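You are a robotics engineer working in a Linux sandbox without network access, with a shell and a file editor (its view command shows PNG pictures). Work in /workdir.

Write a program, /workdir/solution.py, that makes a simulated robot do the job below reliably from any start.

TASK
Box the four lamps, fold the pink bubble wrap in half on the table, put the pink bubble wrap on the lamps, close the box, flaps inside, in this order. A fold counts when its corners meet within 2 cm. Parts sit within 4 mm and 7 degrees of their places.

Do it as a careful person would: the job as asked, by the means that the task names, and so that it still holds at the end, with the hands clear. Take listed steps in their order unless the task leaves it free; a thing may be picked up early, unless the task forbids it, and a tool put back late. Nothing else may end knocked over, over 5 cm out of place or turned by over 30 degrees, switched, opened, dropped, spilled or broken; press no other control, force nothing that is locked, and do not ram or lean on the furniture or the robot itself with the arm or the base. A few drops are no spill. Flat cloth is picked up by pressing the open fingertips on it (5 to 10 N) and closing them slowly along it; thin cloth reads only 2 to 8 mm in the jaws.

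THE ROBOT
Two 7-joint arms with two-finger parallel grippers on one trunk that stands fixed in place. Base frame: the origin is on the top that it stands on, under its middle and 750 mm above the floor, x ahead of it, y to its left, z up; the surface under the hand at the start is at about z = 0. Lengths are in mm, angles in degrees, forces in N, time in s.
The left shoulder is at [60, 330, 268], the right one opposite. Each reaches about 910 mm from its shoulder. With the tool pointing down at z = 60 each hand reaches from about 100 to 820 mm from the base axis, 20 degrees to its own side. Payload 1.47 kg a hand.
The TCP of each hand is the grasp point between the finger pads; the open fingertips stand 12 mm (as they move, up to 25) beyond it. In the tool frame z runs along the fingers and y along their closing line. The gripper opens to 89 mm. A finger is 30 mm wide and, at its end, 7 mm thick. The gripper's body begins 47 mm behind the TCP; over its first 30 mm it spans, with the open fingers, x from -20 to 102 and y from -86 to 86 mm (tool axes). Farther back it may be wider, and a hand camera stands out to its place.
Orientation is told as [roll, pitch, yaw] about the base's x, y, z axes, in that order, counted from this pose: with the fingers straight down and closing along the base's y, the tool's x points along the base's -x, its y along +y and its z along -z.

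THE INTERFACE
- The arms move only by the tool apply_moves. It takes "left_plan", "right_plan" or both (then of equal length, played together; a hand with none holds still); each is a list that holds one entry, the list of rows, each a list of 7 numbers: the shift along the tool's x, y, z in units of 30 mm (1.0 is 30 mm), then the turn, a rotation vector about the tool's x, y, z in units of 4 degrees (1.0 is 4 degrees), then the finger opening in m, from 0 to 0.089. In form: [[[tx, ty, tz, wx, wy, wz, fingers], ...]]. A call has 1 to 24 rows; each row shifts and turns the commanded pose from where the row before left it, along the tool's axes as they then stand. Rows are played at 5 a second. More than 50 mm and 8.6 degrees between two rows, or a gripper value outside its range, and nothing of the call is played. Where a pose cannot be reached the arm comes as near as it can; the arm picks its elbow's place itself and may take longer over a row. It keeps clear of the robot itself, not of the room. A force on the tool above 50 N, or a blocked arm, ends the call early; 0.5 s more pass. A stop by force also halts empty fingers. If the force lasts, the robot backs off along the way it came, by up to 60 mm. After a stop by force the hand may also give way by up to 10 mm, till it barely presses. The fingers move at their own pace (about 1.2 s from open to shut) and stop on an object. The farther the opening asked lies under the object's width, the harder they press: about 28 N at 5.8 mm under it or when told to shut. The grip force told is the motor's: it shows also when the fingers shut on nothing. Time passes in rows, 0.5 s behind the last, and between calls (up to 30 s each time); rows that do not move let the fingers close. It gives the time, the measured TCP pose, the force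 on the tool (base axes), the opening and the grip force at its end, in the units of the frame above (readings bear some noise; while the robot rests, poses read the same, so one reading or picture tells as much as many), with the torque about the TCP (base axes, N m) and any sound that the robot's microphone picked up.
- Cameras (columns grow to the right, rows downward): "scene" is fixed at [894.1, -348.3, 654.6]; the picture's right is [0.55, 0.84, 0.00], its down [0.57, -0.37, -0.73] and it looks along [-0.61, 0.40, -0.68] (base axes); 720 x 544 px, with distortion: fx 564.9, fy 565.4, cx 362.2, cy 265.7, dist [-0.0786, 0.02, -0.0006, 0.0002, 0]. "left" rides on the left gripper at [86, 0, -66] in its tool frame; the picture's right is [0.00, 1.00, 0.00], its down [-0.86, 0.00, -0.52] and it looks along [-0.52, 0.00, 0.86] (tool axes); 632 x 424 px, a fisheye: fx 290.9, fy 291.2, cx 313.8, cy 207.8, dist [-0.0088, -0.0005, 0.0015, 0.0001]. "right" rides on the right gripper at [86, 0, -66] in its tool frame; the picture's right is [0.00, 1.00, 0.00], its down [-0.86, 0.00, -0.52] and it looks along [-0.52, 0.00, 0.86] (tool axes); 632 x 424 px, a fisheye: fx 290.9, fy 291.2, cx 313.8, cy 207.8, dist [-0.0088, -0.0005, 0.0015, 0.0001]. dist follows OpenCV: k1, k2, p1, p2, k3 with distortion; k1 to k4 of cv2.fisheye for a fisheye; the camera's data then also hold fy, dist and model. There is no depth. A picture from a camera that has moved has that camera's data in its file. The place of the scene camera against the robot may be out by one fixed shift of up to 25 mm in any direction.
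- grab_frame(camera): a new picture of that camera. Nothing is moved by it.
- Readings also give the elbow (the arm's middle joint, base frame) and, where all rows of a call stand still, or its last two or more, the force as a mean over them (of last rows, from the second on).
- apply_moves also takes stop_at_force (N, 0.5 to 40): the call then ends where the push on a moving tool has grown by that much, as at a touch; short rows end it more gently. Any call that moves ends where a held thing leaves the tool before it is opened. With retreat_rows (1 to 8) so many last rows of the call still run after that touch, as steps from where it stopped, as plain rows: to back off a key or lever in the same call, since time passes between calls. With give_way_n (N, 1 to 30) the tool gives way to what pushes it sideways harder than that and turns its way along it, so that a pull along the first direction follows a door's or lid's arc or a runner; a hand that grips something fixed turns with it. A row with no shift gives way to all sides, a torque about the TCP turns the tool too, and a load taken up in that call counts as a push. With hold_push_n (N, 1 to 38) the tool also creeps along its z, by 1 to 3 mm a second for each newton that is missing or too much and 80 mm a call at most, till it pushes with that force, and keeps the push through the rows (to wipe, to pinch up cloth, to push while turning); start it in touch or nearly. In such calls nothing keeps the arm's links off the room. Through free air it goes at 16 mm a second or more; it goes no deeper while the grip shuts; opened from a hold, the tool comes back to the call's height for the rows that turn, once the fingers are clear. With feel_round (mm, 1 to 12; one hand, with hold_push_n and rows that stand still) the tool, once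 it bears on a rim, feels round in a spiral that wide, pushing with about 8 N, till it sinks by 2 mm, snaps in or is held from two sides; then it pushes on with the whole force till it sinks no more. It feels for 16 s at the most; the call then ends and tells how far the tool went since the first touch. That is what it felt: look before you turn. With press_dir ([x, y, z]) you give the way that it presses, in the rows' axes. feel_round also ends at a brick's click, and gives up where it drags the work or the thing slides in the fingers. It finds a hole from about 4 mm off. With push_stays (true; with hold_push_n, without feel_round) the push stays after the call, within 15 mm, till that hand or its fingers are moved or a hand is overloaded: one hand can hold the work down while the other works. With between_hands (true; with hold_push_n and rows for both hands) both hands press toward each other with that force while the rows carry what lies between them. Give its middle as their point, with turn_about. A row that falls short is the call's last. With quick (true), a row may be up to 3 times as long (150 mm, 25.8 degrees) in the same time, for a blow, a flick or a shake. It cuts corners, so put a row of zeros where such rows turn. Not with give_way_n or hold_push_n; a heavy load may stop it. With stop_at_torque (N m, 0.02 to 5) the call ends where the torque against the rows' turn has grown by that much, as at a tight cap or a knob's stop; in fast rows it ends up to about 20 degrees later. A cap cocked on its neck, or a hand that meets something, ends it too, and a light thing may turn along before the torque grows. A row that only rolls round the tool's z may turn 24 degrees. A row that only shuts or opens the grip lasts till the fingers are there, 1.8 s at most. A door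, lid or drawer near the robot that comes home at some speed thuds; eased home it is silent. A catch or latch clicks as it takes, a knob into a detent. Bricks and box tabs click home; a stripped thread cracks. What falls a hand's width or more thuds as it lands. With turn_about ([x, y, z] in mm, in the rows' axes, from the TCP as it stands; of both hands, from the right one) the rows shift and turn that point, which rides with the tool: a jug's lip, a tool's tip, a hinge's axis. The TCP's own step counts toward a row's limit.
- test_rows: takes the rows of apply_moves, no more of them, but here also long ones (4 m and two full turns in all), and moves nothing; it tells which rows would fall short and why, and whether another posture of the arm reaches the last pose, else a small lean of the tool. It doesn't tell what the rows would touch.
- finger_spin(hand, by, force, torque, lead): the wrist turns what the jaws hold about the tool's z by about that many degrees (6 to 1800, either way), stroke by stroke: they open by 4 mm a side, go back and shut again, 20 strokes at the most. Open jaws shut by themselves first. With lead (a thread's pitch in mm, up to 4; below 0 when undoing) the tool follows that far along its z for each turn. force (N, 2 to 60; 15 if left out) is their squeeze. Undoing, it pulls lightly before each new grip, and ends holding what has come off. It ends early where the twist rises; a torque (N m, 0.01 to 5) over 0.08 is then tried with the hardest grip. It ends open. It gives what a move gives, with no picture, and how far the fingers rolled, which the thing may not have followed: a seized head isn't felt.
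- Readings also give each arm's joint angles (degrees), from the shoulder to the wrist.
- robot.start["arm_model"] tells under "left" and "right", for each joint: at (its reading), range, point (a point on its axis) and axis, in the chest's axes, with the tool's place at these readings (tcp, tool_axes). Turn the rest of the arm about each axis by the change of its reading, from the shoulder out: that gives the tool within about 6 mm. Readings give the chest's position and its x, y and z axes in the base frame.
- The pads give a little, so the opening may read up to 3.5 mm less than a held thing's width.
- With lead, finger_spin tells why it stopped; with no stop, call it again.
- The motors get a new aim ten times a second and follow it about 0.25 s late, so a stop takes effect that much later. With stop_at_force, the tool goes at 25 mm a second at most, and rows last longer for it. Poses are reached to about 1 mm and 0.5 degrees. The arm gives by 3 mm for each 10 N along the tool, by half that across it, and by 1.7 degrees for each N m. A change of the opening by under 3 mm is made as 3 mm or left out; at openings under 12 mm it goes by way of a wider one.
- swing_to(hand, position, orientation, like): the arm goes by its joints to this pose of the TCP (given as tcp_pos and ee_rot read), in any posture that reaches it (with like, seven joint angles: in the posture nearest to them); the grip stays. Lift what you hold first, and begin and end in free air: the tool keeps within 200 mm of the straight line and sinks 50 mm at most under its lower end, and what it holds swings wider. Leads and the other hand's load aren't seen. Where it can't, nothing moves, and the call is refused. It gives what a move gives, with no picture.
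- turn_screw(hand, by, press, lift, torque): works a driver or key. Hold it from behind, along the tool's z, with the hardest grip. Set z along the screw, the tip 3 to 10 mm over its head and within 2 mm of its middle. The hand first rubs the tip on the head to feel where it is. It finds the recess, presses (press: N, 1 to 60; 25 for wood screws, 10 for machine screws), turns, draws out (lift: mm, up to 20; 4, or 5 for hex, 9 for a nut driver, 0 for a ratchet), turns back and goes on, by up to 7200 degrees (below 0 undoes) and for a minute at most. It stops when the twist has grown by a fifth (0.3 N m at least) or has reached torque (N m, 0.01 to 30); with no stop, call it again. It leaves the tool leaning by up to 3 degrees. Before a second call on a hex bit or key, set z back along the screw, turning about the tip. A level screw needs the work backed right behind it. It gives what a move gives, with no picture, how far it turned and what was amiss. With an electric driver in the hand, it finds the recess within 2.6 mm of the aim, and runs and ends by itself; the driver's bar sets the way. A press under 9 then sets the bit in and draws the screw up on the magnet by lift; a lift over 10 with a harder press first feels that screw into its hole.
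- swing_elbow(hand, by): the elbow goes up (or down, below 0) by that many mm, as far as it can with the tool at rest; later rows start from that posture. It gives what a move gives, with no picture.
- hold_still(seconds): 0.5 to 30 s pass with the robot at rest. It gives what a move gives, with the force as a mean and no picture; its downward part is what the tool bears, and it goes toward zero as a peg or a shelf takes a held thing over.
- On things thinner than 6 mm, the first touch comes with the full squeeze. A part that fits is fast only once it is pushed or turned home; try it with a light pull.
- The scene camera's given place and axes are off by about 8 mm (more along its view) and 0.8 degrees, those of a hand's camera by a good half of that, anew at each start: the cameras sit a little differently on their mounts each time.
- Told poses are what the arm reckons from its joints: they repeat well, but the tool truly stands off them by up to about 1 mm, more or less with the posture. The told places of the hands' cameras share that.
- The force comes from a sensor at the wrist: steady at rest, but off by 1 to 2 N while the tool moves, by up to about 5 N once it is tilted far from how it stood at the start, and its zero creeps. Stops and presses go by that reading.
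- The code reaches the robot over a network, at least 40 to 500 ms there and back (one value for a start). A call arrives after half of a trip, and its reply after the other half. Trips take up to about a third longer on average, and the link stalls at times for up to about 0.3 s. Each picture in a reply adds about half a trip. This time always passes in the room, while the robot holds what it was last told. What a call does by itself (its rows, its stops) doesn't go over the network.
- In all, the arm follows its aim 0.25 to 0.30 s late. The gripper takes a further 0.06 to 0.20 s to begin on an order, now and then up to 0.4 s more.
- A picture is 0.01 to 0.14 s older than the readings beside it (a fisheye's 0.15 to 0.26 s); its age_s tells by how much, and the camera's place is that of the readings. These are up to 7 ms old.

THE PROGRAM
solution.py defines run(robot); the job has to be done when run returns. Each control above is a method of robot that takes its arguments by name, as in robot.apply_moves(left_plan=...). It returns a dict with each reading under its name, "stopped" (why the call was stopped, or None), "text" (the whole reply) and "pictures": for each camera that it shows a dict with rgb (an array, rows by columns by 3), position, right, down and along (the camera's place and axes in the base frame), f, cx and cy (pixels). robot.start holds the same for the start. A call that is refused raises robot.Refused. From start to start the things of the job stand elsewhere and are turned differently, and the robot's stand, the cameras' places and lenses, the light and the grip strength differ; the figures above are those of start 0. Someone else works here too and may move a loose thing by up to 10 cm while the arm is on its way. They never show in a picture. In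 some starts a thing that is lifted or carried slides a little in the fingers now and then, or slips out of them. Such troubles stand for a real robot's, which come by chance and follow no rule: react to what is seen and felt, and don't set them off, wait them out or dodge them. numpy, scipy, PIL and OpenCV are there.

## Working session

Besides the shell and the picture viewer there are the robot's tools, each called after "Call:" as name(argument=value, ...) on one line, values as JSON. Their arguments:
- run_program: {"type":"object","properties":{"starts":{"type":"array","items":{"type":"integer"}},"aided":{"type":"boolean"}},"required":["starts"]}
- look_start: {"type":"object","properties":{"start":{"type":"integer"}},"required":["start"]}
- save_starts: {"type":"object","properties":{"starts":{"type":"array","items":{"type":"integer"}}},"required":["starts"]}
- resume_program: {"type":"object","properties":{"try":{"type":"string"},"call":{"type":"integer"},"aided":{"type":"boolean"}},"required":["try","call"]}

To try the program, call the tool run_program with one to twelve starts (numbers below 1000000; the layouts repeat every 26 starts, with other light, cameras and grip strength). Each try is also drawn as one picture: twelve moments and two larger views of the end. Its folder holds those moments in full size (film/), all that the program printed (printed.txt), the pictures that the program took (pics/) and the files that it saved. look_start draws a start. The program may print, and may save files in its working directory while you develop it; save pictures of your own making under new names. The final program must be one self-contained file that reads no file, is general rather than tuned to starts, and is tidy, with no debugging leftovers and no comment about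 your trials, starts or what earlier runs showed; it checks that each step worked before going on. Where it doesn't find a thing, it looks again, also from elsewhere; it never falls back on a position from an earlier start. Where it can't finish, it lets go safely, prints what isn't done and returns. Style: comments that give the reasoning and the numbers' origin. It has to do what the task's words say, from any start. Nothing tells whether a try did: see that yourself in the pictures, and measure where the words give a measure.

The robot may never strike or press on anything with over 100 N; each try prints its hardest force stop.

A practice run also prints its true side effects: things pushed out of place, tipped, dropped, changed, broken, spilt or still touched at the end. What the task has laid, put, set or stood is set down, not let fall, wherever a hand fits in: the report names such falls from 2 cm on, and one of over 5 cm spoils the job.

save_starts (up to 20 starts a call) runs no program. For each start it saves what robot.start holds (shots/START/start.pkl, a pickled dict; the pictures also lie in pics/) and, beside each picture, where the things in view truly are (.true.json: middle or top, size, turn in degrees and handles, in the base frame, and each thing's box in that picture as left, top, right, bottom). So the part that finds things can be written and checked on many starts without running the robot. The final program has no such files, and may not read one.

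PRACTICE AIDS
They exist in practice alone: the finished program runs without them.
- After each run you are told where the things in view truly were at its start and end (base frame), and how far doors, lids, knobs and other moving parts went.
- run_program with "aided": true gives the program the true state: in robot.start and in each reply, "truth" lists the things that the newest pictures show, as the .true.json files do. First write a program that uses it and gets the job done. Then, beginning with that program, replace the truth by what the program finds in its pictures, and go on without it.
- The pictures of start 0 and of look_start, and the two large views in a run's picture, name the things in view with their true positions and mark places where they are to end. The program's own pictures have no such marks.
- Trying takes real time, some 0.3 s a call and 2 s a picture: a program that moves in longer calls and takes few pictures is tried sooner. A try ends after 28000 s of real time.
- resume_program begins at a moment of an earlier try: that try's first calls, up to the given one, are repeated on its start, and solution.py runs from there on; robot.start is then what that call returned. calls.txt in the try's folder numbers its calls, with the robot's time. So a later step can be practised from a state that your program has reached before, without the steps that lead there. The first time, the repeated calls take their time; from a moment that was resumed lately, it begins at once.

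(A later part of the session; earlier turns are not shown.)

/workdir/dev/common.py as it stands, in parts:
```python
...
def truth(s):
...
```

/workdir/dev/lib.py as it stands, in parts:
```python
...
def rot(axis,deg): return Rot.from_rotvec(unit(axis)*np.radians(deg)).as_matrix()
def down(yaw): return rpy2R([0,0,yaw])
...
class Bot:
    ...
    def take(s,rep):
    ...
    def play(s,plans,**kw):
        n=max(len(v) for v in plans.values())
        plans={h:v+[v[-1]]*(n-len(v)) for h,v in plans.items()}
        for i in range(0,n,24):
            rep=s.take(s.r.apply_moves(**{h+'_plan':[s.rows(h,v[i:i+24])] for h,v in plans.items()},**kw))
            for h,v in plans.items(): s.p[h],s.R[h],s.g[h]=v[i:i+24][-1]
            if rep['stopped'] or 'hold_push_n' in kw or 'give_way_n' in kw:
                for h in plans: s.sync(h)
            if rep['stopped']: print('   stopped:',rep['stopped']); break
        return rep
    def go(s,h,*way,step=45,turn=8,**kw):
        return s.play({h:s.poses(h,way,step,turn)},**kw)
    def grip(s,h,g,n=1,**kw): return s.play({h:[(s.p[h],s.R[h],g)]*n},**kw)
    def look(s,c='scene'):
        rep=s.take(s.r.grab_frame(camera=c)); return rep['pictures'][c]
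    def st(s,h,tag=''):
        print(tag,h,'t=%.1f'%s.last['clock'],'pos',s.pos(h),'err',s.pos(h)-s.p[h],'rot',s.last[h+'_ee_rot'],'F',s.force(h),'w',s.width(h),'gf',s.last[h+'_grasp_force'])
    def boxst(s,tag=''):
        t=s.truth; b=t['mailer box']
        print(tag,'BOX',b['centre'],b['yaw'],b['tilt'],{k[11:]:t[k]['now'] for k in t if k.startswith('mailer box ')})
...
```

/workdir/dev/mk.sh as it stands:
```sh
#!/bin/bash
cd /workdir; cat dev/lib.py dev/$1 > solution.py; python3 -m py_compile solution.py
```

Call:
run_program(starts=[0], aided=true)

```text
start 0: the program ran to its end; ended at 28 s after 25 calls; force stops 0; side effects: none; picture: runs/004_start0/film.png
truly, at the start (base frame, mm): mailer box middle [399.0, -199.0, 30.0], turned -13.0 degrees; long wrapped lamp middle [286.0, 256.0, 21.0], turned -87.0 degrees; short wrapped lamp middle [324.0, 176.0, 21.0], turned -92.0 degrees; long wrapped lamp middle [296.0, 108.0, 21.0], turned -88.0 degrees; long wrapped lamp middle [316.0, -1.0, 21.0], turned -100.0 degrees; pink bubble wrap middle [540.0, 115.0, 2.0], its own corners [[458.0, 270.0, 2.0], [458.0, -40.0, 3.0], [622.0, -40.0, 2.0], [622.0, 270.0, 2.0]], 100% lying open; table top [350.0, 50.0, 0.0], turned -90.0 degrees; lamps top [399.0, -199.0, 45.0], turned -13.0 degrees; mailer box lid middle [440.0, -23.0, 60.0], turned to 180.9 degrees (shut 0.0, open 180.0); mailer box left flap middle [266.0, -165.0, 58.0], turned to 180.1 degrees (shut 0.0, open 180.0); mailer box tuck flap middle [460.0, 68.0, 74.0], turned to 68.0 degrees (shut 90.0, open 0.0); mailer box right flap middle [529.0, -226.0, 76.0], turned to 152.1 degrees (shut 0.0, open 180.0); white weighing tray middle [295.0, 358.0, 13.0], turned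 -90.0 degrees; green pass sticker middle [350.0, 459.0, 1.0], turned -70.0 degrees; green pass sticker middle [300.0, 455.0, 1.0], turned -80.0 degrees; sticker sheet middle [300.0, 455.0, 0.0], turned -86.0 degrees
truly, at the end (base frame, mm): mailer box middle [399.0, -198.0, 30.0], turned -13.0 degrees; long wrapped lamp middle [286.0, 256.0, 21.0], turned -87.0 degrees; short wrapped lamp middle [324.0, 176.0, 21.0], turned -92.0 degrees; long wrapped lamp middle [296.0, 108.0, 21.0], turned -88.0 degrees; long wrapped lamp middle [316.0, -1.0, 21.0], turned -100.0 degrees; pink bubble wrap middle [540.0, 115.0, 2.0], its own corners [[458.0, 270.0, 2.0], [458.0, -40.0, 3.0], [622.0, -40.0, 2.0], [622.0, 270.0, 2.0]], 100% lying open; table top [350.0, 50.0, 0.0], turned -90.0 degrees; lamps top [399.0, -198.0, 45.0], turned -13.0 degrees; mailer box tuck flap middle [452.0, 35.0, 174.0], turned to 51.0 degrees (shut 90.0, open 0.0); mailer box lid middle [436.0, -37.0, 111.0], turned to 146.6 degrees (shut 0.0, open 180.0); white weighing tray middle [295.0, 358.0, 13.0], turned -90.0 degrees; mailer box right flap middle [529.0, -226.0, 76.0], turned to 152.3 degrees (shut 0.0, open 180.0); green pass sticker middle [300.0, 455.0, 1.0], turned -80.0 degrees; sticker sheet middle [300.0, 455.0, 0.0], turned -86.0 degrees; green pass sticker middle [250.0, 451.0, 1.0], turned -90.0 degrees; mailer box left flap middle [266.0, -164.0, 58.0], turned to 180.4 degrees (shut 0.0, open 180.0)
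truly, parts that move: mailer box lid turns from 0 (shut) to 180 (open) degrees: 180.9 at the start, 112.7 to 181.9 on the way, 146.6 at the end; mailer box left flap turns from 0 (shut) to 180 (open) degrees: 180.1 at the start, 180.1 to 180.4 on the way, 180.4 at the end; mailer box tuck flap turns from 90 (shut) to 0 (open) degrees: 68 at the start, 22.7 to 91.9 on the way, 51 at the end; mailer box right flap turns from 0 (shut) to 180 (open) degrees: 152.1 at the start, 152.1 to 152.3 on the way, 152.3 at the end
e tool's z of: [100.0, -360.0]
chest position: [-0.2, 0.2, 267.9]
chest axes: [[1.0, 0.0001, 0.0], [-0.0001, 1.0, 0.0], [0.0, 0.0, 1.0]]
 right t=3.6 pos [462.7  68.4  85. ] err [ 0.6 -0.2  1.1] rot [0.0, 0.0, -13.2] F [-0.1  0.   0.7] w 30.4 gf 0.1
 BOX [399.0, -199.0, 30.0] -13.0 0 {'lid': 181.5, 'left flap': 180.1, 'tuck flap': 68.0, 'right flap': 152.1}
 right t=5.3 pos [461.6  68.2  83.9] err [-0.5 -0.4 -0. ] rot [0.0, 0.0, -13.2] F [-0.2  0.2  0. ] w 1.5 gf 24.0
 BOX [400.0, -192.0, 30.0] -13.0 0 {'lid': 181.9, 'left flap': 180.1, 'tuck flap': 91.9, 'right flap': 152.1}
170 right t=7.4 pos [461.2  65.7 118.5] err [-0.3 -0.3  0.9] rot [0.0, 0.0, -13.2] F [-0.2  0.1  0.3] w 1.5 gf 24.3
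 BOX [400.0, -192.0, 30.0] -13.0 0 {'lid': 170.8, 'left flap': 180.2, 'tuck flap': 80.8, 'right flap': 152.2}
160 right t=9.3 pos [459.4  57.9 147.4] err [-0.3 -0.4  0.2] rot [0.0, 0.0, -13.1] F [-0.1  0.  -0.4] w 1.5 gf 23.8
 BOX [400.0, -193.0, 30.0] -13.0 0 {'lid': 160.9, 'left flap': 180.2, 'tuck flap': 70.9, 'right flap': 152.2}
150 right t=11.1 pos [456.5  45.3 175.6] err [-0.2 -0.4  0.6] rot [0.0, 0.0, -13.2] F [ 0.1  0.  -0.2] w 1.5 gf 23.8
 BOX [400.0, -193.0, 31.0] -13.0 0 {'lid': 151.6, 'left flap': 180.2, 'tuck flap': 61.3, 'right flap': 152.2}
140 right t=12.9 pos [452.2  28.2 200.7] err [-0.5 -0.4  0.6] rot [0.0, 0.0, -13.2] F [-0.1  0.3 -0.4] w 1.5 gf 24.0
 BOX [400.0, -194.0, 31.0] -13.0 0 {'lid': 141.7, 'left flap': 180.3, 'tuck flap': 51.4, 'right flap': 152.2}
130 right t=14.8 pos [447.8   7.  222.2] err [ 0.1 -0.5  0.4] rot [0.0, 0.0, -13.2] F [ 0.  -0.2 -0.1] w 1.5 gf 24.1
 BOX [400.0, -194.0, 30.0] -13.0 0 {'lid': 131.8, 'left flap': 180.3, 'tuck flap': 41.6, 'right flap': 152.2}
120 right t=16.8 pos [441.7 -17.6 239.5] err [-0.2 -0.6  0.1] rot [0.0, 0.0, -13.2] F [-0.2  0.2 -0.4] w 1.5 gf 24.1
 BOX [399.0, -196.0, 31.0] -13.0 0 {'lid': 122.6, 'left flap': 180.3, 'tuck flap': 32.2, 'right flap': 152.3}
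110 right t=18.6 pos [435.3 -44.2 252.6] err [-0.3 -0.1  0.2] rot [0.0, 0.0, -13.2] F [ 0.   0.5 -0.5] w 1.5 gf 23.6
 BOX [399.0, -198.0, 30.0] -13.0 0 {'lid': 112.7, 'left flap': 180.3, 'tuck flap': 22.7, 'right flap': 152.3}
 BOX [399.0, -198.0, 30.0] -13.0 0 {'lid': 123.4, 'left flap': 180.4, 'tuck flap': 71.4, 'right flap': 152.3}
 BOX [399.0, -198.0, 30.0] -13.0 0 {'lid': 146.6, 'left flap': 180.4, 'tuck flap': 51.1, 'right flap': 152.3}
 BOX [399.0, -198.0, 30.0] -13.0 0 {'lid': 146.6, 'left flap': 180.4, 'tuck flap': 51.0, 'right flap': 152.3}
```

```bash
cd /workdir; head -c 2500 runs/004_start0/printed.txt; ls runs/004_start0 runs/004_start0/pics | head -50; head -8 runs/004_start0/calls.txt
```

```text
 BOX [399.0, -199.0, 30.0] -13.0 0 {'lid': 180.9, 'left flap': 180.1, 'tuck flap': 68.0, 'right flap': 152.1}
<class 'list'> ['Refused', 'start']
1.4191064834594727 ['stopped', 'text', 'clock', 'left_tcp_pos', 'left_ee_rot', 'left_ft_force', 'left_moment', 'left_grip_width', 'left_grasp_force', 'left_joint angles', 'left_elbow', 'right_tcp_pos', 'right_ee_rot', 'right_ft_force', 'right_moment', 'right_grip_width', 'right_grasp_force', 'right_joint angles', 'right_elbow', "left joints allow a turn about the tool's z of", 'chest position', 'chest axes', 'truth', 'pictures'] []
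clock: 1.3
left_tcp_pos: [299.9, 330.5, 299.9]
left_ee_rot: [-0.1, -0.2, 0.0]
left_ft_force: [0.2, 0.1, 0.0]
left_moment: [0.0, 0.02, 0.01]
left_grip_width: 88.7
left_grasp_force: 0.1
left_joint angles: [66.7, -69.1, -35.5, 140.6, -33.7, 101.7, -135.5]
left_elbow: [-14.0, 579.1, 412.9]
right_tcp_pos: [381.5, -88.2, 304.5]
right_ee_rot: [0.0, 0.0, 0.0]
right_ft_force: [0.0, 0.0, 0.0]
right_moment: [0.0, 0.01, 0.0]
right_grip_width: 88.7
right_grasp_force: 0.1
right_joint angles: [44.6, -15.0, -6.7, 119.8, -1.8, 75.1, -141.4]
right_elbow: [46.0, -352.0, 565.1]
left joints allow a turn about the tool's z of: [100.0, -360.0]
chest position: [-0.2, 0.2, 267.9]
chest axes: [[1.0, 0.0001, 0.0], [-0.0001, 1.0, 0.0], [0.0, 0.0, 1.0]]
 right t=3.6 pos [462.7  68.4  85. ] err [ 0.6 -0.2  1.1] rot [0.0, 0.0, -13.2] F [-0.1  0.   0.7] w 30.4 gf 0.1
 BOX [399.0, -199.0, 30.0] -13.0 0 {'lid': 181.5, 'left flap': 180.1, 'tuck flap': 68.0, 'right flap': 152.1}
 right t=5.3 pos [461.6  68.2  83.9] err [-0.5 -0.4 -0. ] rot [0.0, 0.0, -13.2] F [-0.2  0.2  0. ] w 1.5 gf 24.0
 BOX [400.0, -192.0, 30.0] -13.0 0 {'lid': 181.9, 'left flap': 180.1, 'tuck flap': 91.9, 'right flap': 152.1}
170 right t=7.4 pos [461.2  65.7 118.5] err [-0.3 -0.3  0.9] rot [0.0, 0.0, -13.2] F [-0.2  0.1  0.3] w 1.5 gf 24.3
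 BOX [400.0, -192.0, 30.0] -13.0 0 {'lid': 170.8, 'left flap': 180.2, 'tuck flap': 80.8, 'right flap': 152.2}
160 right t=9.3 pos [459.4  57.9 147.4] err [-0.3 -0.4  0.2] rot [0.0, 0.0, -13.1] F [-0.1  0.  -0.4] w 1.5 gf 23.8
 BOX [400.0, -193.0, 30.0] -13.0 0 {'lid': 160.9, 'left flap': 180.2, 'tuck flap': 70.9, 'right flap': 152.2}
150 right t=11.1 pos [456.5  45.3 175.6] err [-0.2 -0.4  0.6] rot [0.0, 0.0, -13.2] F [ 0.1  0.  -0.2] w 1.5 gf 23.8
 BOX [400.0, -193.0, 31.0] -13.0 0 {'lid': 151.6, 'left flap': 180.2, 'tuck flap': 61.3, 'right flap': 152.2}
140 right t=12.9 pos [452.2  28.2 200.7] err [-0.5 -0.4  0runs/004_start0:
calls.txt
film
film.png
pics
printed.txt
solution.py

runs/004_start0/pics:
000_left.json
000_left.png
000_right.json
000_right.png
000_scene.json
000_scene.png
005_scene.json
005_scene.png
006_right.json
006_right.png
008_scene.json
008_scene.png
010_scene.json
010_scene.png
012_scene.json
012_scene.png
014_scene.json
014_scene.png
016_scene.json
016_scene.png
018_scene.json
018_scene.png
020_scene.json
020_scene.png
022_scene.json
022_scene.png
024_scene.json
024_scene.png
027_scene.json
027_scene.png
1 1.3 s apply_moves
2 3.6 s apply_moves
3 5.3 s apply_moves
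4 5.5 s grab_frame
5 5.8 s grab_frame
6 7.4 s apply_moves
7 7.6 s grab_frame
8 9.3 s apply_moves
```

View /workdir/runs/004_start0/film.png

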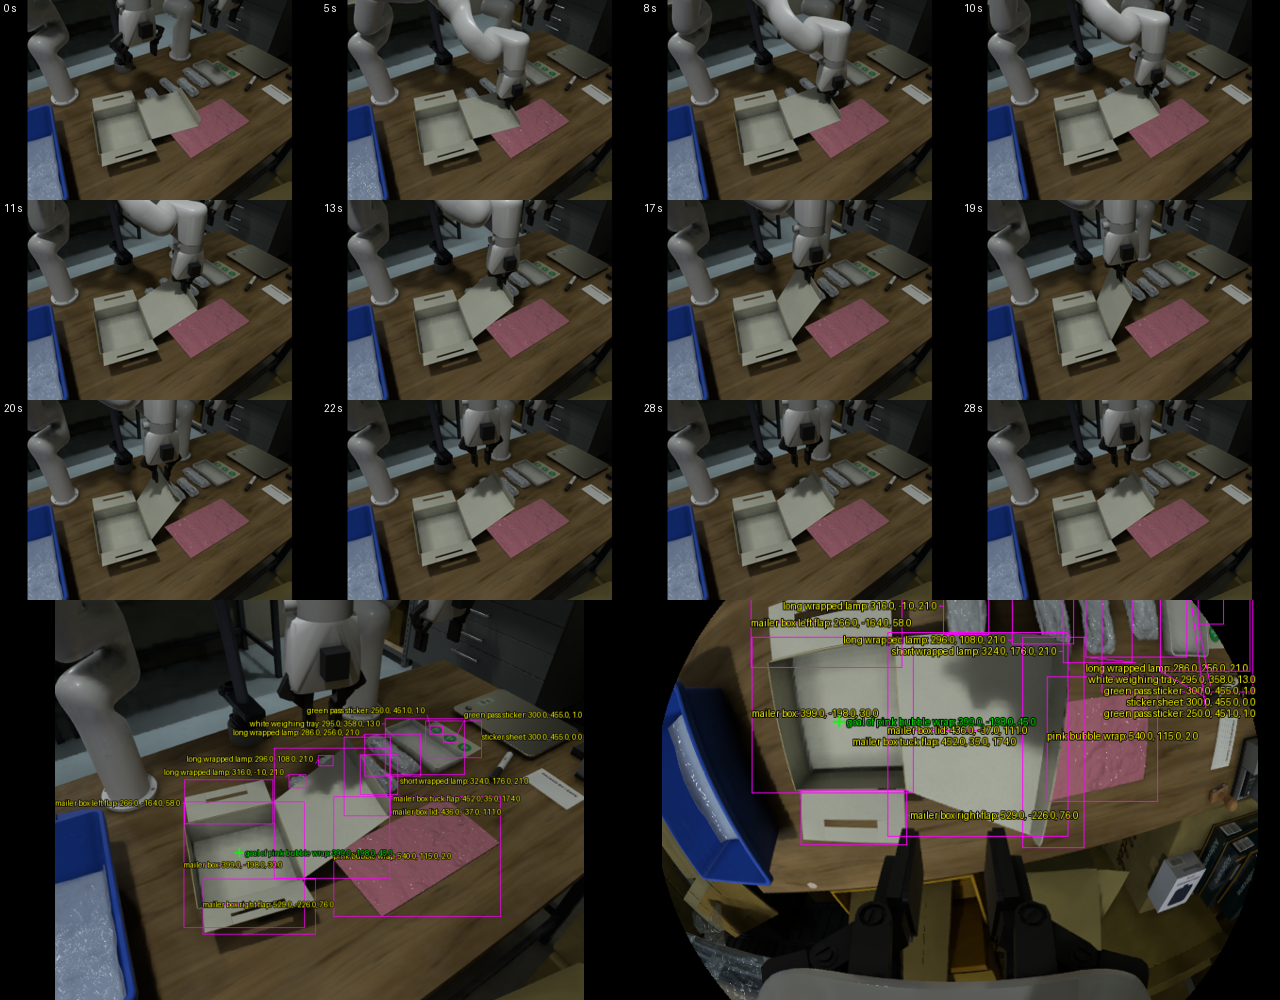

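```bash
cd /workdir; cat >> dev/lib.py <<'E'
def tip(g): return 12+np.sqrt(55**2-(35.47-(88.7-g)/2)**2)-42.04
E
cat > dev/e2.py <<'E'
def run(robot):
    b=Bot(robot); b.boxst()
    b.look('left'); b.look('right')
    b.go('right',([330,-300,300],down(0)))
    h='left'
    b.go(h,([560,330,120],down(0),89))
    for g in (89,60,30,0):
        b.go(h,([560,330,tip(g)+8],down(0),g,6))
        b.go(h,([560,330,tip(g)-6],),step=2,stop_at_force=4); print(g,tip(g)); b.st(h)
        b.go(h,([560,330,60],))
    for n in ('lamp170','lamp134','lamp171','lamp158'):
        L=b.truth[n]; c=np.array(L['centre'],float); yaw=(L['yaw']+90+90)%180-90; w=L['size'][0]
        print(n,L)
        b.go(h,([*b.p[h][:2],130],),([c[0],c[1],130],down(yaw),0),([c[0],c[1],42+25+5],))
        b.go(h,([c[0],c[1],42+25-10],),step=2,stop_at_force=3); b.st(h,'top')
        b.go(h,([c[0],c[1],90],),(None,None,w+12,5))
        for zt in (38,34,28,20,8):
            b.go(h,([c[0],c[1],zt+tip(w)],None,w+12,3))
            b.grip(h,0); b.st(h,zt)
            if zt==34:
                b.go(h,(b.p[h]+Z*12,),step=6); b.look(h); b.st(h,'lift'); print(b.truth[n]['centre'],b.truth[n]['tilt'])
                b.go(h,(b.p[h]-Z*12,),step=6)
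            b.grip(h,w+12)
        b.look(h); print(b.truth[n])
    # wrap
    W=np.array(b.truth['pink bubble wrap']['own_corners'])
    p=(W[0]+W[3])/2+[0,-35,0]
    b.go(h,([*b.p[h][:2],130],),([p[0],p[1],130],down(0),50),([p[0],p[1],tip(50)+10],))
    b.go(h,([p[0],p[1],tip(50)-5],),step=2,stop_at_force=4); b.st(h,'wrap touch')
    rep=b.go(h,(None,None,50,2),(None,None,0,14),(None,None,0,3),hold_push_n=7); b.st(h,'pinch'); print(rep['text'][:200])
    b.look(h); b.look(); print(b.truth['pink bubble wrap'])
    b.go(h,(b.p[h]+Z*40,),step=10); b.st(h,'lift'); b.look(h); b.look(); print(b.truth['pink bubble wrap'])
    b.go(h,(b.p[h]+[0,-80,60],),step=10); b.st(h,'lift'); b.look(h); b.look(); print(b.truth['pink bubble wrap'])
    b.go(h,(b.p[h]+[0,-80,0],),step=10); b.st(h,'lift'); b.look(h); b.look(); print(b.truth['pink bubble wrap'])
    b.go(h,(b.p[h]+[0,-80,-80],),step=10); b.st(h,'lift'); b.look(h); b.look(); print(b.truth['pink bubble wrap'])
    b.grip(h,40); b.go(h,(b.p[h]+Z*150,)); b.look(h); b.look(); print(b.truth['pink bubble wrap'])
E
dev/mk.sh e2.py
```

```text
(no output)
```

Call:
run_program(starts=[9], aided=true)

```text
start 9: the program ran to its end; ended at 204 s after 125 calls; force stops 1, the hardest at 50 N; side effects: none; picture: runs/005_start9/film.png
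truly, at the start (base frame, mm): mailer box middle [296.0, -216.0, 30.0], turned -95.0 degrees; long wrapped lamp middle [280.0, 202.0, 21.0], turned -91.0 degrees; short wrapped lamp middle [310.0, 130.0, 21.0], turned -88.0 degrees; long wrapped lamp middle [307.0, 63.0, 21.0], turned -88.0 degrees; long wrapped lamp middle [345.0, -4.0, 21.0], turned -88.0 degrees; pink bubble wrap middle [540.0, 65.0, 2.0], its own corners [[458.0, 220.0, 2.0], [457.0, -90.0, 3.0], [622.0, -90.0, 2.0], [623.0, 220.0, 2.0]], 100% lying open; table top [350.0, 0.0, 0.0], turned -90.0 degrees; lamps top [296.0, -216.0, 45.0], turned -95.0 degrees; mailer box lid middle [475.0, -233.0, 60.0], turned to 180.9 degrees (shut 0.0, open 180.0); mailer box left flap middle [311.0, -80.0, 58.0], turned to 180.1 degrees (shut 0.0, open 180.0); mailer box tuck flap middle [568.0, -241.0, 74.0], turned to 68.0 degrees (shut 90.0, open 0.0); mailer box right flap middle [286.0, -349.0, 76.0], turned to 152.1 degrees (shut 0.0, open 180.0); white weighing tray middle [295.0, 308.0, 13.0], turned -90.0 degrees; green pass sticker middle [350.0, 408.0, 1.0], turned -70.0 degrees; green pass sticker middle [300.0, 405.0, 1.0], turned -80.0 degrees; sticker sheet middle [300.0, 405.0, 0.0], turned -86.0 degrees
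truly, at the end (base frame, mm): mailer box middle [299.0, -222.0, 30.0], turned -93.0 degrees; long wrapped lamp middle [282.0, 201.0, 21.0], turned -89.0 degrees; short wrapped lamp middle [311.0, 129.0, 21.0], turned -90.0 degrees; long wrapped lamp middle [312.0, 63.0, 21.0], turned -90.0 degrees; long wrapped lamp middle [349.0, -4.0, 21.0], turned -87.0 degrees; pink bubble wrap middle [558.0, -163.0, 3.0], its own corners [[458.0, -37.0, 26.0], [504.0, -327.0, 3.0], [666.0, -298.0, 2.0], [613.0, -9.0, 2.0]], 98% lying open; table top [350.0, 0.0, 0.0], turned -90.0 degrees; lamps top [299.0, -222.0, 45.0], turned -93.0 degrees; mailer box tuck flap middle [573.0, -236.0, 56.0], turned to 68.0 degrees (shut 90.0, open 0.0); mailer box right flap middle [295.0, -356.0, 74.0], turned to 154.9 degrees (shut 0.0, open 180.0); mailer box lid middle [479.0, -231.0, 52.0], turned to 186.4 degrees (shut 0.0, open 180.0); mailer box left flap middle [309.0, -87.0, 49.0], turned to 195.0 degrees (shut 0.0, open 180.0); blue bin middle [399.0, -582.0, 65.0], turned -96.0 degrees; large bubble wrap sheet middle [411.0, -584.0, 24.0], its own corners [[285.0, -473.0, 43.0], [255.0, -664.0, 37.0], [549.0, -694.0, 39.0], [559.0, -502.0, 39.0]], 89% lying open; small bubble wrap sheet middle [407.0, -582.0, 10.0], its own corners [[272.0, -481.0, 10.0], [254.0, -652.0, 10.0], [542.0, -683.0, 10.0], [560.0, -512.0, 10.0]], 100% lying open; small bubble wrap sheet middle [417.0, -584.0, 15.0], its own corners [[281.0, -485.0, 15.0], [265.0, -656.0, 15.0], [553.0, -684.0, 14.0], [570.0, -512.0, 15.0]], 100% lying open
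truly, parts that move: mailer box lid turns from 0 (shut) to 180 (open) degrees: 180.9 at the start, 180.9 to 186.4 on the way, 186.4 at the end; mailer box left flap turns from 0 (shut) to 180 (open) degrees: 180.1 at the start, 180.1 to 195 on the way, 195 at the end; mailer box tuck flap turns from 90 (shut) to 0 (open) degrees: 68 at the start, 68 to 68 on the way, 68 at the end; mailer box right flap turns from 0 (shut) to 180 (open) degrees: 152.1 at the start, 152.1 to 154.9 on the way, 154.9 at the end; print key slides from 0 (shut) to 3 (open) mm: -0 at the start, -0 to -0 on the way, -0 at the end
0.2, -0.2, 0.0] F [0.3 0.  6.8] w 11.6 gf 20.6
clock: 187.0
left_tcp_pos: [541.8, 184.8, 29.3]
left_ee_rot: [-0.2, -0.2, 0.0]
left_ft_force: [0.3, 0.0, 6.8]
left_mean force: [-0.02, -0.17, 7.02]
left_moment: [0.04, -0.02, -0.01]
left_grip_width: 1
{'name': 'pink bubble wrap', 'centre': [541.0, 80.0, 4.0], 'corners': [[622.0, -72.0, 2.0], [613.0, 223.0, 6.0], [472.0, 229.0, 3.0], [458.0, -70.0, 3.0]], 'top_z': 20.0, 'own_corners': [[472.0, 229.0, 3.0], [458.0, -70.0, 3.0], [622.0, -72.0, 2.0], [613.0, 223.0, 6.0]], 'lies_open': 0.95}
lift left t=189.1 pos [540.  185.5  65.3] err [-1.8  0.7 -4. ] rot [0.1, 0.2, -0.1] F [-0.1 -0.2  0. ] w 7.2 gf 20.4
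{'name': 'pink bubble wrap', 'centre': [546.0, 87.0, 14.0], 'corners': [[634.0, -59.0, 2.0], [611.0, 225.0, 41.0], [469.0, 226.0, 41.0], [469.0, -64.0, 3.0]], 'top_z': 54.0, 'own_corners': [[469.0, 226.0, 41.0], [469.0, -64.0, 3.0], [634.0, -59.0, 2.0], [611.0, 225.0, 41.0]], 'lies_open': 0.91}
lift left t=192.6 pos [540.1 104.9 125.6] err [-1.7  0.1 -3.7] rot [0.1, 0.2, 0.0] F [0.  0.1 0.3] w 7.2 gf 21.3
{'name': 'pink bubble wrap', 'centre': [549.0, 33.0, 39.0], 'corners': [[641.0, -96.0, 2.0], [609.0, 146.0, 104.0], [470.0, 144.0, 112.0], [477.0, -105.0, 3.0]], 'top_z': 114.0, 'own_corners': [[470.0, 144.0, 112.0], [477.0, -105.0, 3.0], [641.0, -96.0, 2.0], [609.0, 146.0, 104.0]], 'lies_open': 0.77}
lift left t=195.6 pos [540.5  25.4 125.4] err [-1.3  0.6 -3.9] rot [0.1, 0.2, -0.1] F [ 0.1 -0.3  0.2] w 7.2 gf 21.6
{'name': 'pink bubble wrap', 'centre': [553.0, -43.0, 38.0], 'corners': [[651.0, -168.0, 2.0], [605.0, 70.0, 106.0], [469.0, 60.0, 112.0], [486.0, -184.0, 3.0]], 'top_z': 114.0, 'own_corners': [[469.0, 60.0, 112.0], [486.0, -184.0, 3.0], [651.0, -168.0, 2.0], [605.0, 70.0, 106.0]], 'lies_open': 0.76}
lift left t=199.4 pos [540.6 -54.3  45.3] err [-1.2  0.9 -4. ] rot [0.1, 0.2, -0.1] F [-0.2  0.2  0.1] w 7.2 gf 21.4
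{'name': 'pink bubble wrap', 'centre': [557.0, -154.0, 7.0], 'corners': [[663.0, -289.0, 2.0], [601.0, -5.0, 24.0], [466.0, -23.0, 24.0], [500.0, -315.0, 3.0]], 'top_z': 33.0, 'own_corners': [[466.0, -23.0, 24.0], [500.0, -315.0, 3.0], [663.0, -289.0, 2.0], [601.0, -5.0, 24.0]], 'lies_open': 0.92}
{'name': 'pink bubble wrap', 'centre': [558.0, -163.0, 4.0], 'corners': [[666.0, -298.0, 2.0], [613.0, -9.0, 2.0], [458.0, -37.0, 26.0], [504.0, -327.0, 3.0]], 'top_z': 26.0, 'own_corners': [[458.0, -37.0, 26.0], [504.0, -327.0, 3.0], [666.0, -298.0, 2.0], [613.0, -9.0, 2.0]], 'lies_open': 0.98}
```

```bash
cd /workdir; cat $(ls -d runs/* | tail -1)/printed.txt
```

```text
 BOX [296.0, -216.0, 30.0] -95.0 0 {'lid': 180.9, 'left flap': 180.1, 'tuck flap': 68.0, 'right flap': 152.1}
   stopped: stopped in row 6 (left hand): the force on the tool changed by as much as was asked; the commanded pose now lies on the row's line, as far along as the tool got
89 11.867226107200182
 left t=9.3 pos [559.8 329.8  12.1] err [0. 0. 0.] rot [0.0, 0.0, 0.0] F [-0.2 -0.2  0.4] w 88.8 gf 0.6
   stopped: stopped in row 6 (left hand): the force on the tool changed by as much as was asked; the commanded pose now lies on the row's line, as far along as the tool got
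60 20.74332009626783
 left t=14.3 pos [559.9 330.2  21. ] err [0. 0. 0.] rot [0.0, 0.2, 0.0] F [-0.4 -0.2  0.8] w 60.0 gf 0.3
   stopped: stopped in row 6 (left hand): the force on the tool changed by as much as was asked; the commanded pose now lies on the row's line, as far along as the tool got
30 24.618444910187485
 left t=19.1 pos [559.6 330.3  24.8] err [0. 0. 0.] rot [-0.1, 0.0, 0.0] F [-0.2 -0.1  0.7] w 29.6 gf 0.0
   stopped: stopped in row 6 (left hand): the force on the tool changed by as much as was asked; the commanded pose now lies on the row's line, as far along as the tool got
0 24.23840823016092
 left t=24.1 pos [560.4 330.1  24.4] err [0. 0. 0.] rot [0.4, -0.1, 0.0] F [ 0.  -0.1  0.8] w 0.0 gf 15.5
lamp170 {'name': 'long wrapped lamp', 'centre': [280.0, 202.0, 21.0], 'size': [51.0, 170.0, 42.0], 'yaw': -91.0, 'tilt': 0, 'foot_top_z': [0.0, 42.0]}
   stopped: stopped in row 5 (left hand): the force on the tool changed by as much as was asked; the commanded pose now lies on the row's line, as far along as the tool got
top left t=30.0 pos [279.7 201.4  65.9] err [0. 0. 0.] rot [-0.2, 0.1, -0.9] F [-0.2  0.2  0.7] w 0.0 gf 15.4
38 left t=37.1 pos [281.  201.1  64.6] err [ 1.  -0.9  4.2] rot [-0.5, -0.2, -0.9] F [-0.5  0.2 10. ] w 0.0 gf 15.6
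34 left t=43.4 pos [281.  201.9  58.8] err [ 1.  -0.1  2.4] rot [-0.2, -0.1, -0.7] F [-0.3  0.8  6.1] w 39.2 gf 19.1
   stopped: stopped in row 2 (left hand): the held thing left the tool; the commanded pose is now the measured one
lift left t=44.4 pos [280.2 202.2  68.5] err [0. 0. 0.] rot [-0.3, -0.1, -1.2] F [0.6 0.1 0.2] w 20.8 gf 1.6
[280.0, 205.0, 21.0] 0
28 left t=52.6 pos [280.2 201.7  50.9] err [ 0.2 -0.3  0.5] rot [-0.5, 0.1, -1.1] F [0.1 0.  0.8] w 43.2 gf 20.2
20 left t=57.4 pos [280.3 201.3  43.1] err [ 0.3 -0.7  0.7] rot [-0.3, 0.1, -1.2] F [-0.3  0.6  3.5] w 46.8 gf 19.9
8 left t=62.0 pos [279.6 201.5  31.4] err [-0.4 -0.5  1. ] rot [-0.1, 0.1, -1.1] F [-0.7  0.4  4. ] w 47.6 gf 20.7
{'name': 'long wrapped lamp', 'centre': [282.0, 201.0, 21.0], 'size': [51.0, 170.0, 42.0], 'yaw': -89.0, 'tilt': 0, 'foot_top_z': [0.0, 42.0]}
lamp134 {'name': 'short wrapped lamp', 'centre': [310.0, 130.0, 21.0], 'size': [44.0, 134.0, 42.0], 'yaw': -88.0, 'tilt': 0, 'foot_top_z': [0.0, 42.0]}
   stopped: stopped in row 6 (left hand): the force on the tool changed by as much as was asked; the commanded pose now lies on the row's line, as far along as the tool got
top left t=67.7 pos [310.1 129.6  65.4] err [0. 0. 0.] rot [0.0, -0.1, 2.0] F [0.3 0.6 2. ] w 0.0 gf 15.2
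38 left t=74.2 pos [311.3 128.9  64.2] err [ 1.3 -1.1  2.8] rot [-0.3, -0.1, 2.0] F [0.5 0.3 7.5] w 0.0 gf 15.0
34 left t=79.7 pos [311.3 128.8  61.2] err [ 1.3 -1.2  3.8] rot [-0.1, -0.2, 2.0] F [-0.7  2.4 11.1] w 28.0 gf 20.7
   stopped: stopped in row 2 (left hand): the held thing left the tool; the commanded pose is now the measured one
lift left t=80.7 pos [310.6 130.8  69.4] err [0. 0. 0.] rot [-0.2, -0.1, 2.1] F [0.  0.5 0.1] w 0.0 gf 17.8
[311.0, 126.0, 21.0] 0
28 left t=88.0 pos [309.9 129.7  52.1] err [-0.1 -0.3  0.7] rot [-0.2, -0.2, 1.9] F [ 0.4 -0.5  2.4] w 36.8 gf 20.4
20 left t=92.6 pos [310.  129.5  43.6] err [ 0.  -0.5  0.2] rot [-0.2, -0.2, 1.9] F [ 0.4 -0.2  0.6] w 39.6 gf 20.5
8 left t=96.9 pos [310.2 129.2  31.6] err [ 0.2 -0.8  0.2] rot [-0.2, -0.2, 1.9] F [0.2 0.2 1.3] w 39.6 gf 20.9
{'name': 'short wrapped lamp', 'centre': [311.0, 129.0, 21.0], 'size': [44.0, 134.0, 42.0], 'yaw': -90.0, 'tilt': 0, 'foot_top_z': [0.0, 42.0]}
lamp171 {'name': 'long wrapped lamp', 'centre': [307.0, 63.0, 21.0], 'size': [40.0, 171.0, 42.0], 'yaw': -88.0, 'tilt': 0, 'foot_top_z': [0.0, 42.0]}
   stopped: stopped in row 6 (left hand): the force on the tool changed by as much as was asked; the commanded pose now lies on the row's line, as far along as the tool got
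top left t=102.7 pos [306.6  62.5  65.2] err [0. 0. 0.] rot [0.0, -0.1, 2.1] F [ 0.4 -0.2  1.2] w 0.0 gf 17.5
38 left t=109.4 pos [308.5  61.9  64. ] err [ 1.5 -1.1  2.2] rot [-0.2, -0.2, 2.1] F [-0.5 -0.3  6.7] w 0.0 gf 15.1
34 left t=115.3 pos [311.2  59.   63. ] err [ 4.2 -4.   5.2] rot [-0.3, -0.5, 2.1] F [-1.2  1.4 17.5] w 0.0 gf 14.4
   stopped: stopped in row 2 (left hand): the held thing left the tool; the commanded pose is now the measured one
lift left t=116.5 pos [307.3  63.3  69.5] err [0. 0. 0.] rot [0.0, 0.0, 2.1] F [0.7 0.1 0. ] w 0.0 gf 15.7
[309.0, 66.0, 21.0] 0
   stopped: stopped in row 2 (left hand): the force on the tool passed its limit at 50 N (the readings are from after the stop); the commanded pose is now the measured one
28 left t=123.7 pos [306.3  64.1  50.5] err [-0.7  1.1 -1.3] rot [-0.1, -0.3, 2.1] F [ 0.2 -0.3  1.2] w 32.8 gf 20.4
20 left t=128.5 pos [306.2  63.7  42.2] err [-0.8  0.7 -1.6] rot [-0.1, -0.3, 2.1] F [-0.2  0.3  1.3] w 35.2 gf 20.5
8 left t=132.7 pos [306.   63.8  30.8] err [-1.   0.8 -1. ] rot [-0.1, -0.3, 2.1] F [-0.1  0.3  1.2] w 35.2 gf 20.5
{'name': 'long wrapped lamp', 'centre': [312.0, 63.0, 21.0], 'size': [40.0, 171.0, 42.0], 'yaw': -90.0, 'tilt': 0, 'foot_top_z': [0.0, 42.0]}
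lamp158 {'name': 'long wrapped lamp', 'centre': [345.0, -4.0, 21.0], 'size': [51.0, 158.0, 42.0], 'yaw': -88.0, 'tilt': 0, 'foot_top_z': [0.0, 42.0]}
   stopped: stopped in row 5 (left hand): the force on the tool changed by as much as was asked; the commanded pose now lies on the row's line, as far along as the tool got
top left t=138.5 pos [344.2  -3.3  65.4] err [0. 0. 0.] rot [-0.2, 0.0, 2.0] F [0.  0.3 1. ] w 0.0 gf 17.3
38 left t=145.4 pos [346.7  -4.8  64.3] err [ 1.7 -0.8  3.9] rot [-0.5, 0.0, 2.0] F [0.6 1.6 9.9] w 0.0 gf 14.9
34 left t=151.7 pos [348.6  -5.9  64.1] err [ 3.6 -1.9  7.7] rot [-0.4, -0.1, 2.1] F [ 0.9  1.6 16.1] w 0.0 gf 15.2
   stopped: stopped in row 2 (left hand): the held thing left the tool; the commanded pose is now the measured one
lift left t=152.9 pos [345.7  -4.6  68.2] err [0. 0. 0.] rot [0.0, 0.1, 2.0] F [ 0.4 -0.1 -0.1] w 0.0 gf 17.0
[345.0, -13.0, 21.0] 0
28 left t=161.4 pos [350.2  -7.1  63.5] err [ 5.2 -3.1 13.1] rot [-1.0, -0.2, 2.0] F [-1.2  3.6 28.3] w 2.4 gf 6.4
20 left t=168.2 pos [344.9  -4.1  43.1] err [-0.1 -0.1  0.7] rot [-0.2, 0.0, 1.9] F [ 1.2 -0.7  2.5] w 47.6 gf 19.6
8 left t=172.8 pos [345.   -4.2  30.8] err [ 0.  -0.2  0.4] rot [-0.2, 0.0, 1.9] F [ 0.1 -0.2  0.7] w 48.0 gf 19.6
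{'name': 'long wrapped lamp', 'centre': [349.0, -4.0, 21.0], 'size': [51.0, 158.0, 42.0], 'yaw': -87.0, 'tilt': 0, 'foot_top_z': [0.0, 42.0]}
   stopped: stopped in row 5 (left hand): the force on the tool changed by as much as was asked; the commanded pose now lies on the row's line, as far along as the tool got
wrap touch left t=179.6 pos [540.5 185.2  27.6] err [0. 0. 0.] rot [-0.2, -0.1, 0.1] F [ 0.  -0.2  1.4] w 49.6 gf 0.3
pinch left t=187.0 pos [541.8 184.8  29.3] err [0. 0. 0.] rot [-0.2, -0.2, 0.0] F [0.3 0.  6.8] w 11.6 gf 20.6
clock: 187.0
left_tcp_pos: [541.8, 184.8, 29.3]
left_ee_rot: [-0.2, -0.2, 0.0]
left_ft_force: [0.3, 0.0, 6.8]
left_mean force: [-0.02, -0.17, 7.02]
left_moment: [0.04, -0.02, -0.01]
left_grip_width: 1
{'name': 'pink bubble wrap', 'centre': [541.0, 80.0, 4.0], 'corners': [[622.0, -72.0, 2.0], [613.0, 223.0, 6.0], [472.0, 229.0, 3.0], [458.0, -70.0, 3.0]], 'top_z': 20.0, 'own_corners': [[472.0, 229.0, 3.0], [458.0, -70.0, 3.0], [622.0, -72.0, 2.0], [613.0, 223.0, 6.0]], 'lies_open': 0.95}
lift left t=189.1 pos [540.  185.5  65.3] err [-1.8  0.7 -4. ] rot [0.1, 0.2, -0.1] F [-0.1 -0.2  0. ] w 7.2 gf 20.4
{'name': 'pink bubble wrap', 'centre': [546.0, 87.0, 14.0], 'corners': [[634.0, -59.0, 2.0], [611.0, 225.0, 41.0], [469.0, 226.0, 41.0], [469.0, -64.0, 3.0]], 'top_z': 54.0, 'own_corners': [[469.0, 226.0, 41.0], [469.0, -64.0, 3.0], [634.0, -59.0, 2.0], [611.0, 225.0, 41.0]], 'lies_open': 0.91}
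lift left t=192.6 pos [540.1 104.9 125.6] err [-1.7  0.1 -3.7] rot [0.1, 0.2, 0.0] F [0.  0.1 0.3] w 7.2 gf 21.3
{'name': 'pink bubble wrap', 'centre': [549.0, 33.0, 39.0], 'corners': [[641.0, -96.0, 2.0], [609.0, 146.0, 104.0], [470.0, 144.0, 112.0], [477.0, -105.0, 3.0]], 'top_z': 114.0, 'own_corners': [[470.0, 144.0, 112.0], [477.0, -105.0, 3.0], [641.0, -96.0, 2.0], [609.0, 146.0, 104.0]], 'lies_open': 0.77}
lift left t=195.6 pos [540.5  25.4 125.4] err [-1.3  0.6 -3.9] rot [0.1, 0.2, -0.1] F [ 0.1 -0.3  0.2] w 7.2 gf 21.6
{'name': 'pink bubble wrap', 'centre': [553.0, -43.0, 38.0], 'corners': [[651.0, -168.0, 2.0], [605.0, 70.0, 106.0], [469.0, 60.0, 112.0], [486.0, -184.0, 3.0]], 'top_z': 114.0, 'own_corners': [[469.0, 60.0, 112.0], [486.0, -184.0, 3.0], [651.0, -168.0, 2.0], [605.0, 70.0, 106.0]], 'lies_open': 0.76}
lift left t=199.4 pos [540.6 -54.3  45.3] err [-1.2  0.9 -4. ] rot [0.1, 0.2, -0.1] F [-0.2  0.2  0.1] w 7.2 gf 21.4
{'name': 'pink bubble wrap', 'centre': [557.0, -154.0, 7.0], 'corners': [[663.0, -289.0, 2.0], [601.0, -5.0, 24.0], [466.0, -23.0, 24.0], [500.0, -315.0, 3.0]], 'top_z': 33.0, 'own_corners': [[466.0, -23.0, 24.0], [500.0, -315.0, 3.0], [663.0, -289.0, 2.0], [601.0, -5.0, 24.0]], 'lies_open': 0.92}
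{'name': 'pink bubble wrap', 'centre': [558.0, -163.0, 4.0], 'corners': [[666.0, -298.0, 2.0], [613.0, -9.0, 2.0], [458.0, -37.0, 26.0], [504.0, -327.0, 3.0]], 'top_z': 26.0, 'own_corners': [[458.0, -37.0, 26.0], [504.0, -327.0, 3.0], [666.0, -298.0, 2.0], [613.0, -9.0, 2.0]], 'lies_open': 0.98}
```

```bash
cd /workdir; cat > dev/mont.py <<'E'
import sys,glob,cv2,numpy as np,os
# usage: mont.py run first last [cam] [cols] [w] -> dev/a.png
run=sys.argv[1]; run=sorted(glob.glob('/workdir/runs/*'))[-1] if run=='last' else glob.glob(f'/workdir/runs/{run}*')[0]
fs=sorted(glob.glob(run+'/pics/*.png'))
a,b=int(sys.argv[2]),int(sys.argv[3]); cam=sys.argv[4] if len(sys.argv)>4 else 'all'
cols=int(sys.argv[5]) if len(sys.argv)>5 else 3; w=int(sys.argv[6]) if len(sys.argv)>6 else 560
if cam!='all': fs=[f for f in fs if any(c in os.path.basename(f) for c in cam.split(','))]
fs=fs[a:b or None] if a<0 else [f for f in fs if a<=int(os.path.basename(f).split('_')[0])<=b]
crop=[int(x) for x in sys.argv[7].split(',')] if len(sys.argv)>7 else None
ims=[]
for f in fs:
    im=cv2.imread(f)
    if crop: im=im[crop[1]:crop[3],crop[0]:crop[2]]
    im=(255*(im/255.)**0.75).astype(np.uint8)
    h=int(w*im.shape[0]/im.shape[1]); im=cv2.resize(im,(w,h),interpolation=cv2.INTER_AREA if w<im.shape[1] else cv2.INTER_CUBIC)
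    cv2.putText(im,os.path.basename(f)[:-4],(4,16),0,0.55,(0,255,255),1); ims.append(im)
H=max(i.shape[0] for i in ims); ims=[np.pad(i,((0,H-i.shape[0]),(0,0),(0,0))) for i in ims]
while len(ims)%cols: ims.append(np.zeros_like(ims[0]))
cv2.imwrite('/workdir/dev/a.png',np.vstack([np.hstack(ims[i:i+cols]) for i in range(0,len(ims),cols)])); print(run,len(fs))
E
python3 dev/mont.py 005 -12 0 all 4 480
```

```text
/workdir/runs/005_start9 12
```

View /workdir/dev/a.png

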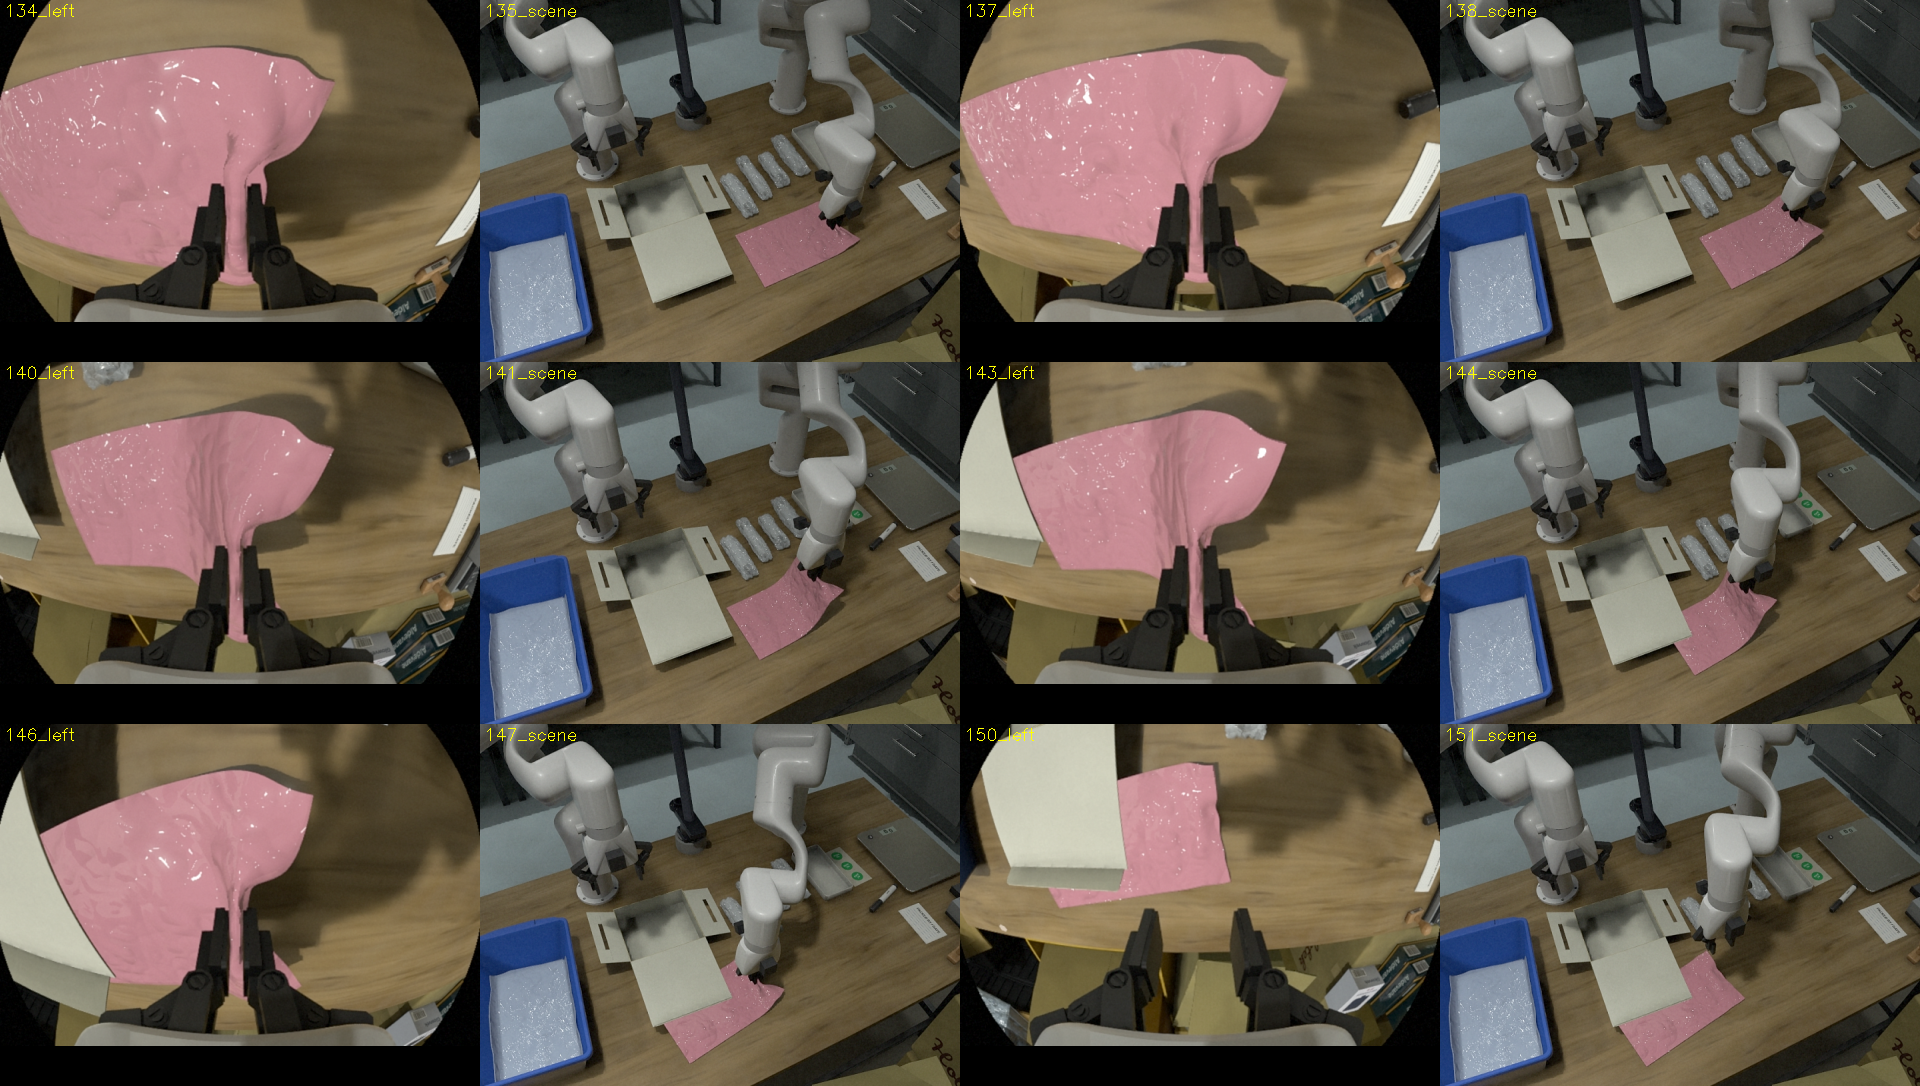

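```bash
cd /workdir; cat >> dev/lib.py <<'E'
def wst(b,tag=''):
    w=b.truth['pink bubble wrap']; C=np.array(w['own_corners'])
    print(tag,'WRAP',C.astype(int).tolist(),'top',w['top_z'],'open',w.get('lies_open'),'gaps %.0f %.0f'%(np.linalg.norm(C[0]-C[1]),np.linalg.norm(C[2]-C[3])))
E
sed -i "s/print('   stopped:',rep\['stopped'\])/print('   stopped:',rep['stopped'][:90])/" dev/lib.py
cat > dev/e3.py <<'E'
def run(robot):
    b=Bot(robot)
    b.go('right',([330,-300,300],down(0)))
    h='left'
    W=np.array(b.truth['pink bubble wrap']['own_corners'])
    p=W.mean(0); g=40
    b.go(h,([p[0],p[1],130],down(0),g),([p[0],p[1],tip(g)+10],))
    b.go(h,([p[0],p[1],tip(g)-5],),step=2,stop_at_force=4); b.st(h,'wrap touch')
    rep=b.go(h,(None,None,g,2),(None,None,0,12),(None,None,0,3),hold_push_n=7); b.st(h,'pinch')
    b.look(h); wst(b)
    b.go(h,(b.p[h]+Z*100,),step=15); b.st(h,'lift'); b.look(); wst(b)
    b.go(h,(b.p[h]+Z*90,),step=15); b.st(h,'lift'); b.look(h); b.look(); wst(b)
    # fingers trail toward -y while the hand goes +y
    R=rot([1,0,0],-45)@down(0)
    def tcp(y,z): return np.array([p[0],p[1]+y,z])-R[:,2]*24
    b.go(h,(tcp(-20,170),R),step=15,turn=5); b.look(); wst(b)
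    for y,z in ((30,120),(80,70),(120,35),(145,12)):
        b.go(h,(tcp(y,z),),step=10); b.look(); wst(b,(y,z))
    b.st(h)
    b.grip(h,25); b.go(h,(b.p[h]-R[:,2]*40,),step=8); b.look(); wst(b)
    b.go(h,(b.p[h]+Z*120,down(0))); b.look(h); b.look(); wst(b)
    b.take(robot.hold_still(seconds=5)); b.look(); wst(b)
E
dev/mk.sh e3.py
```

```text
(no output)
```

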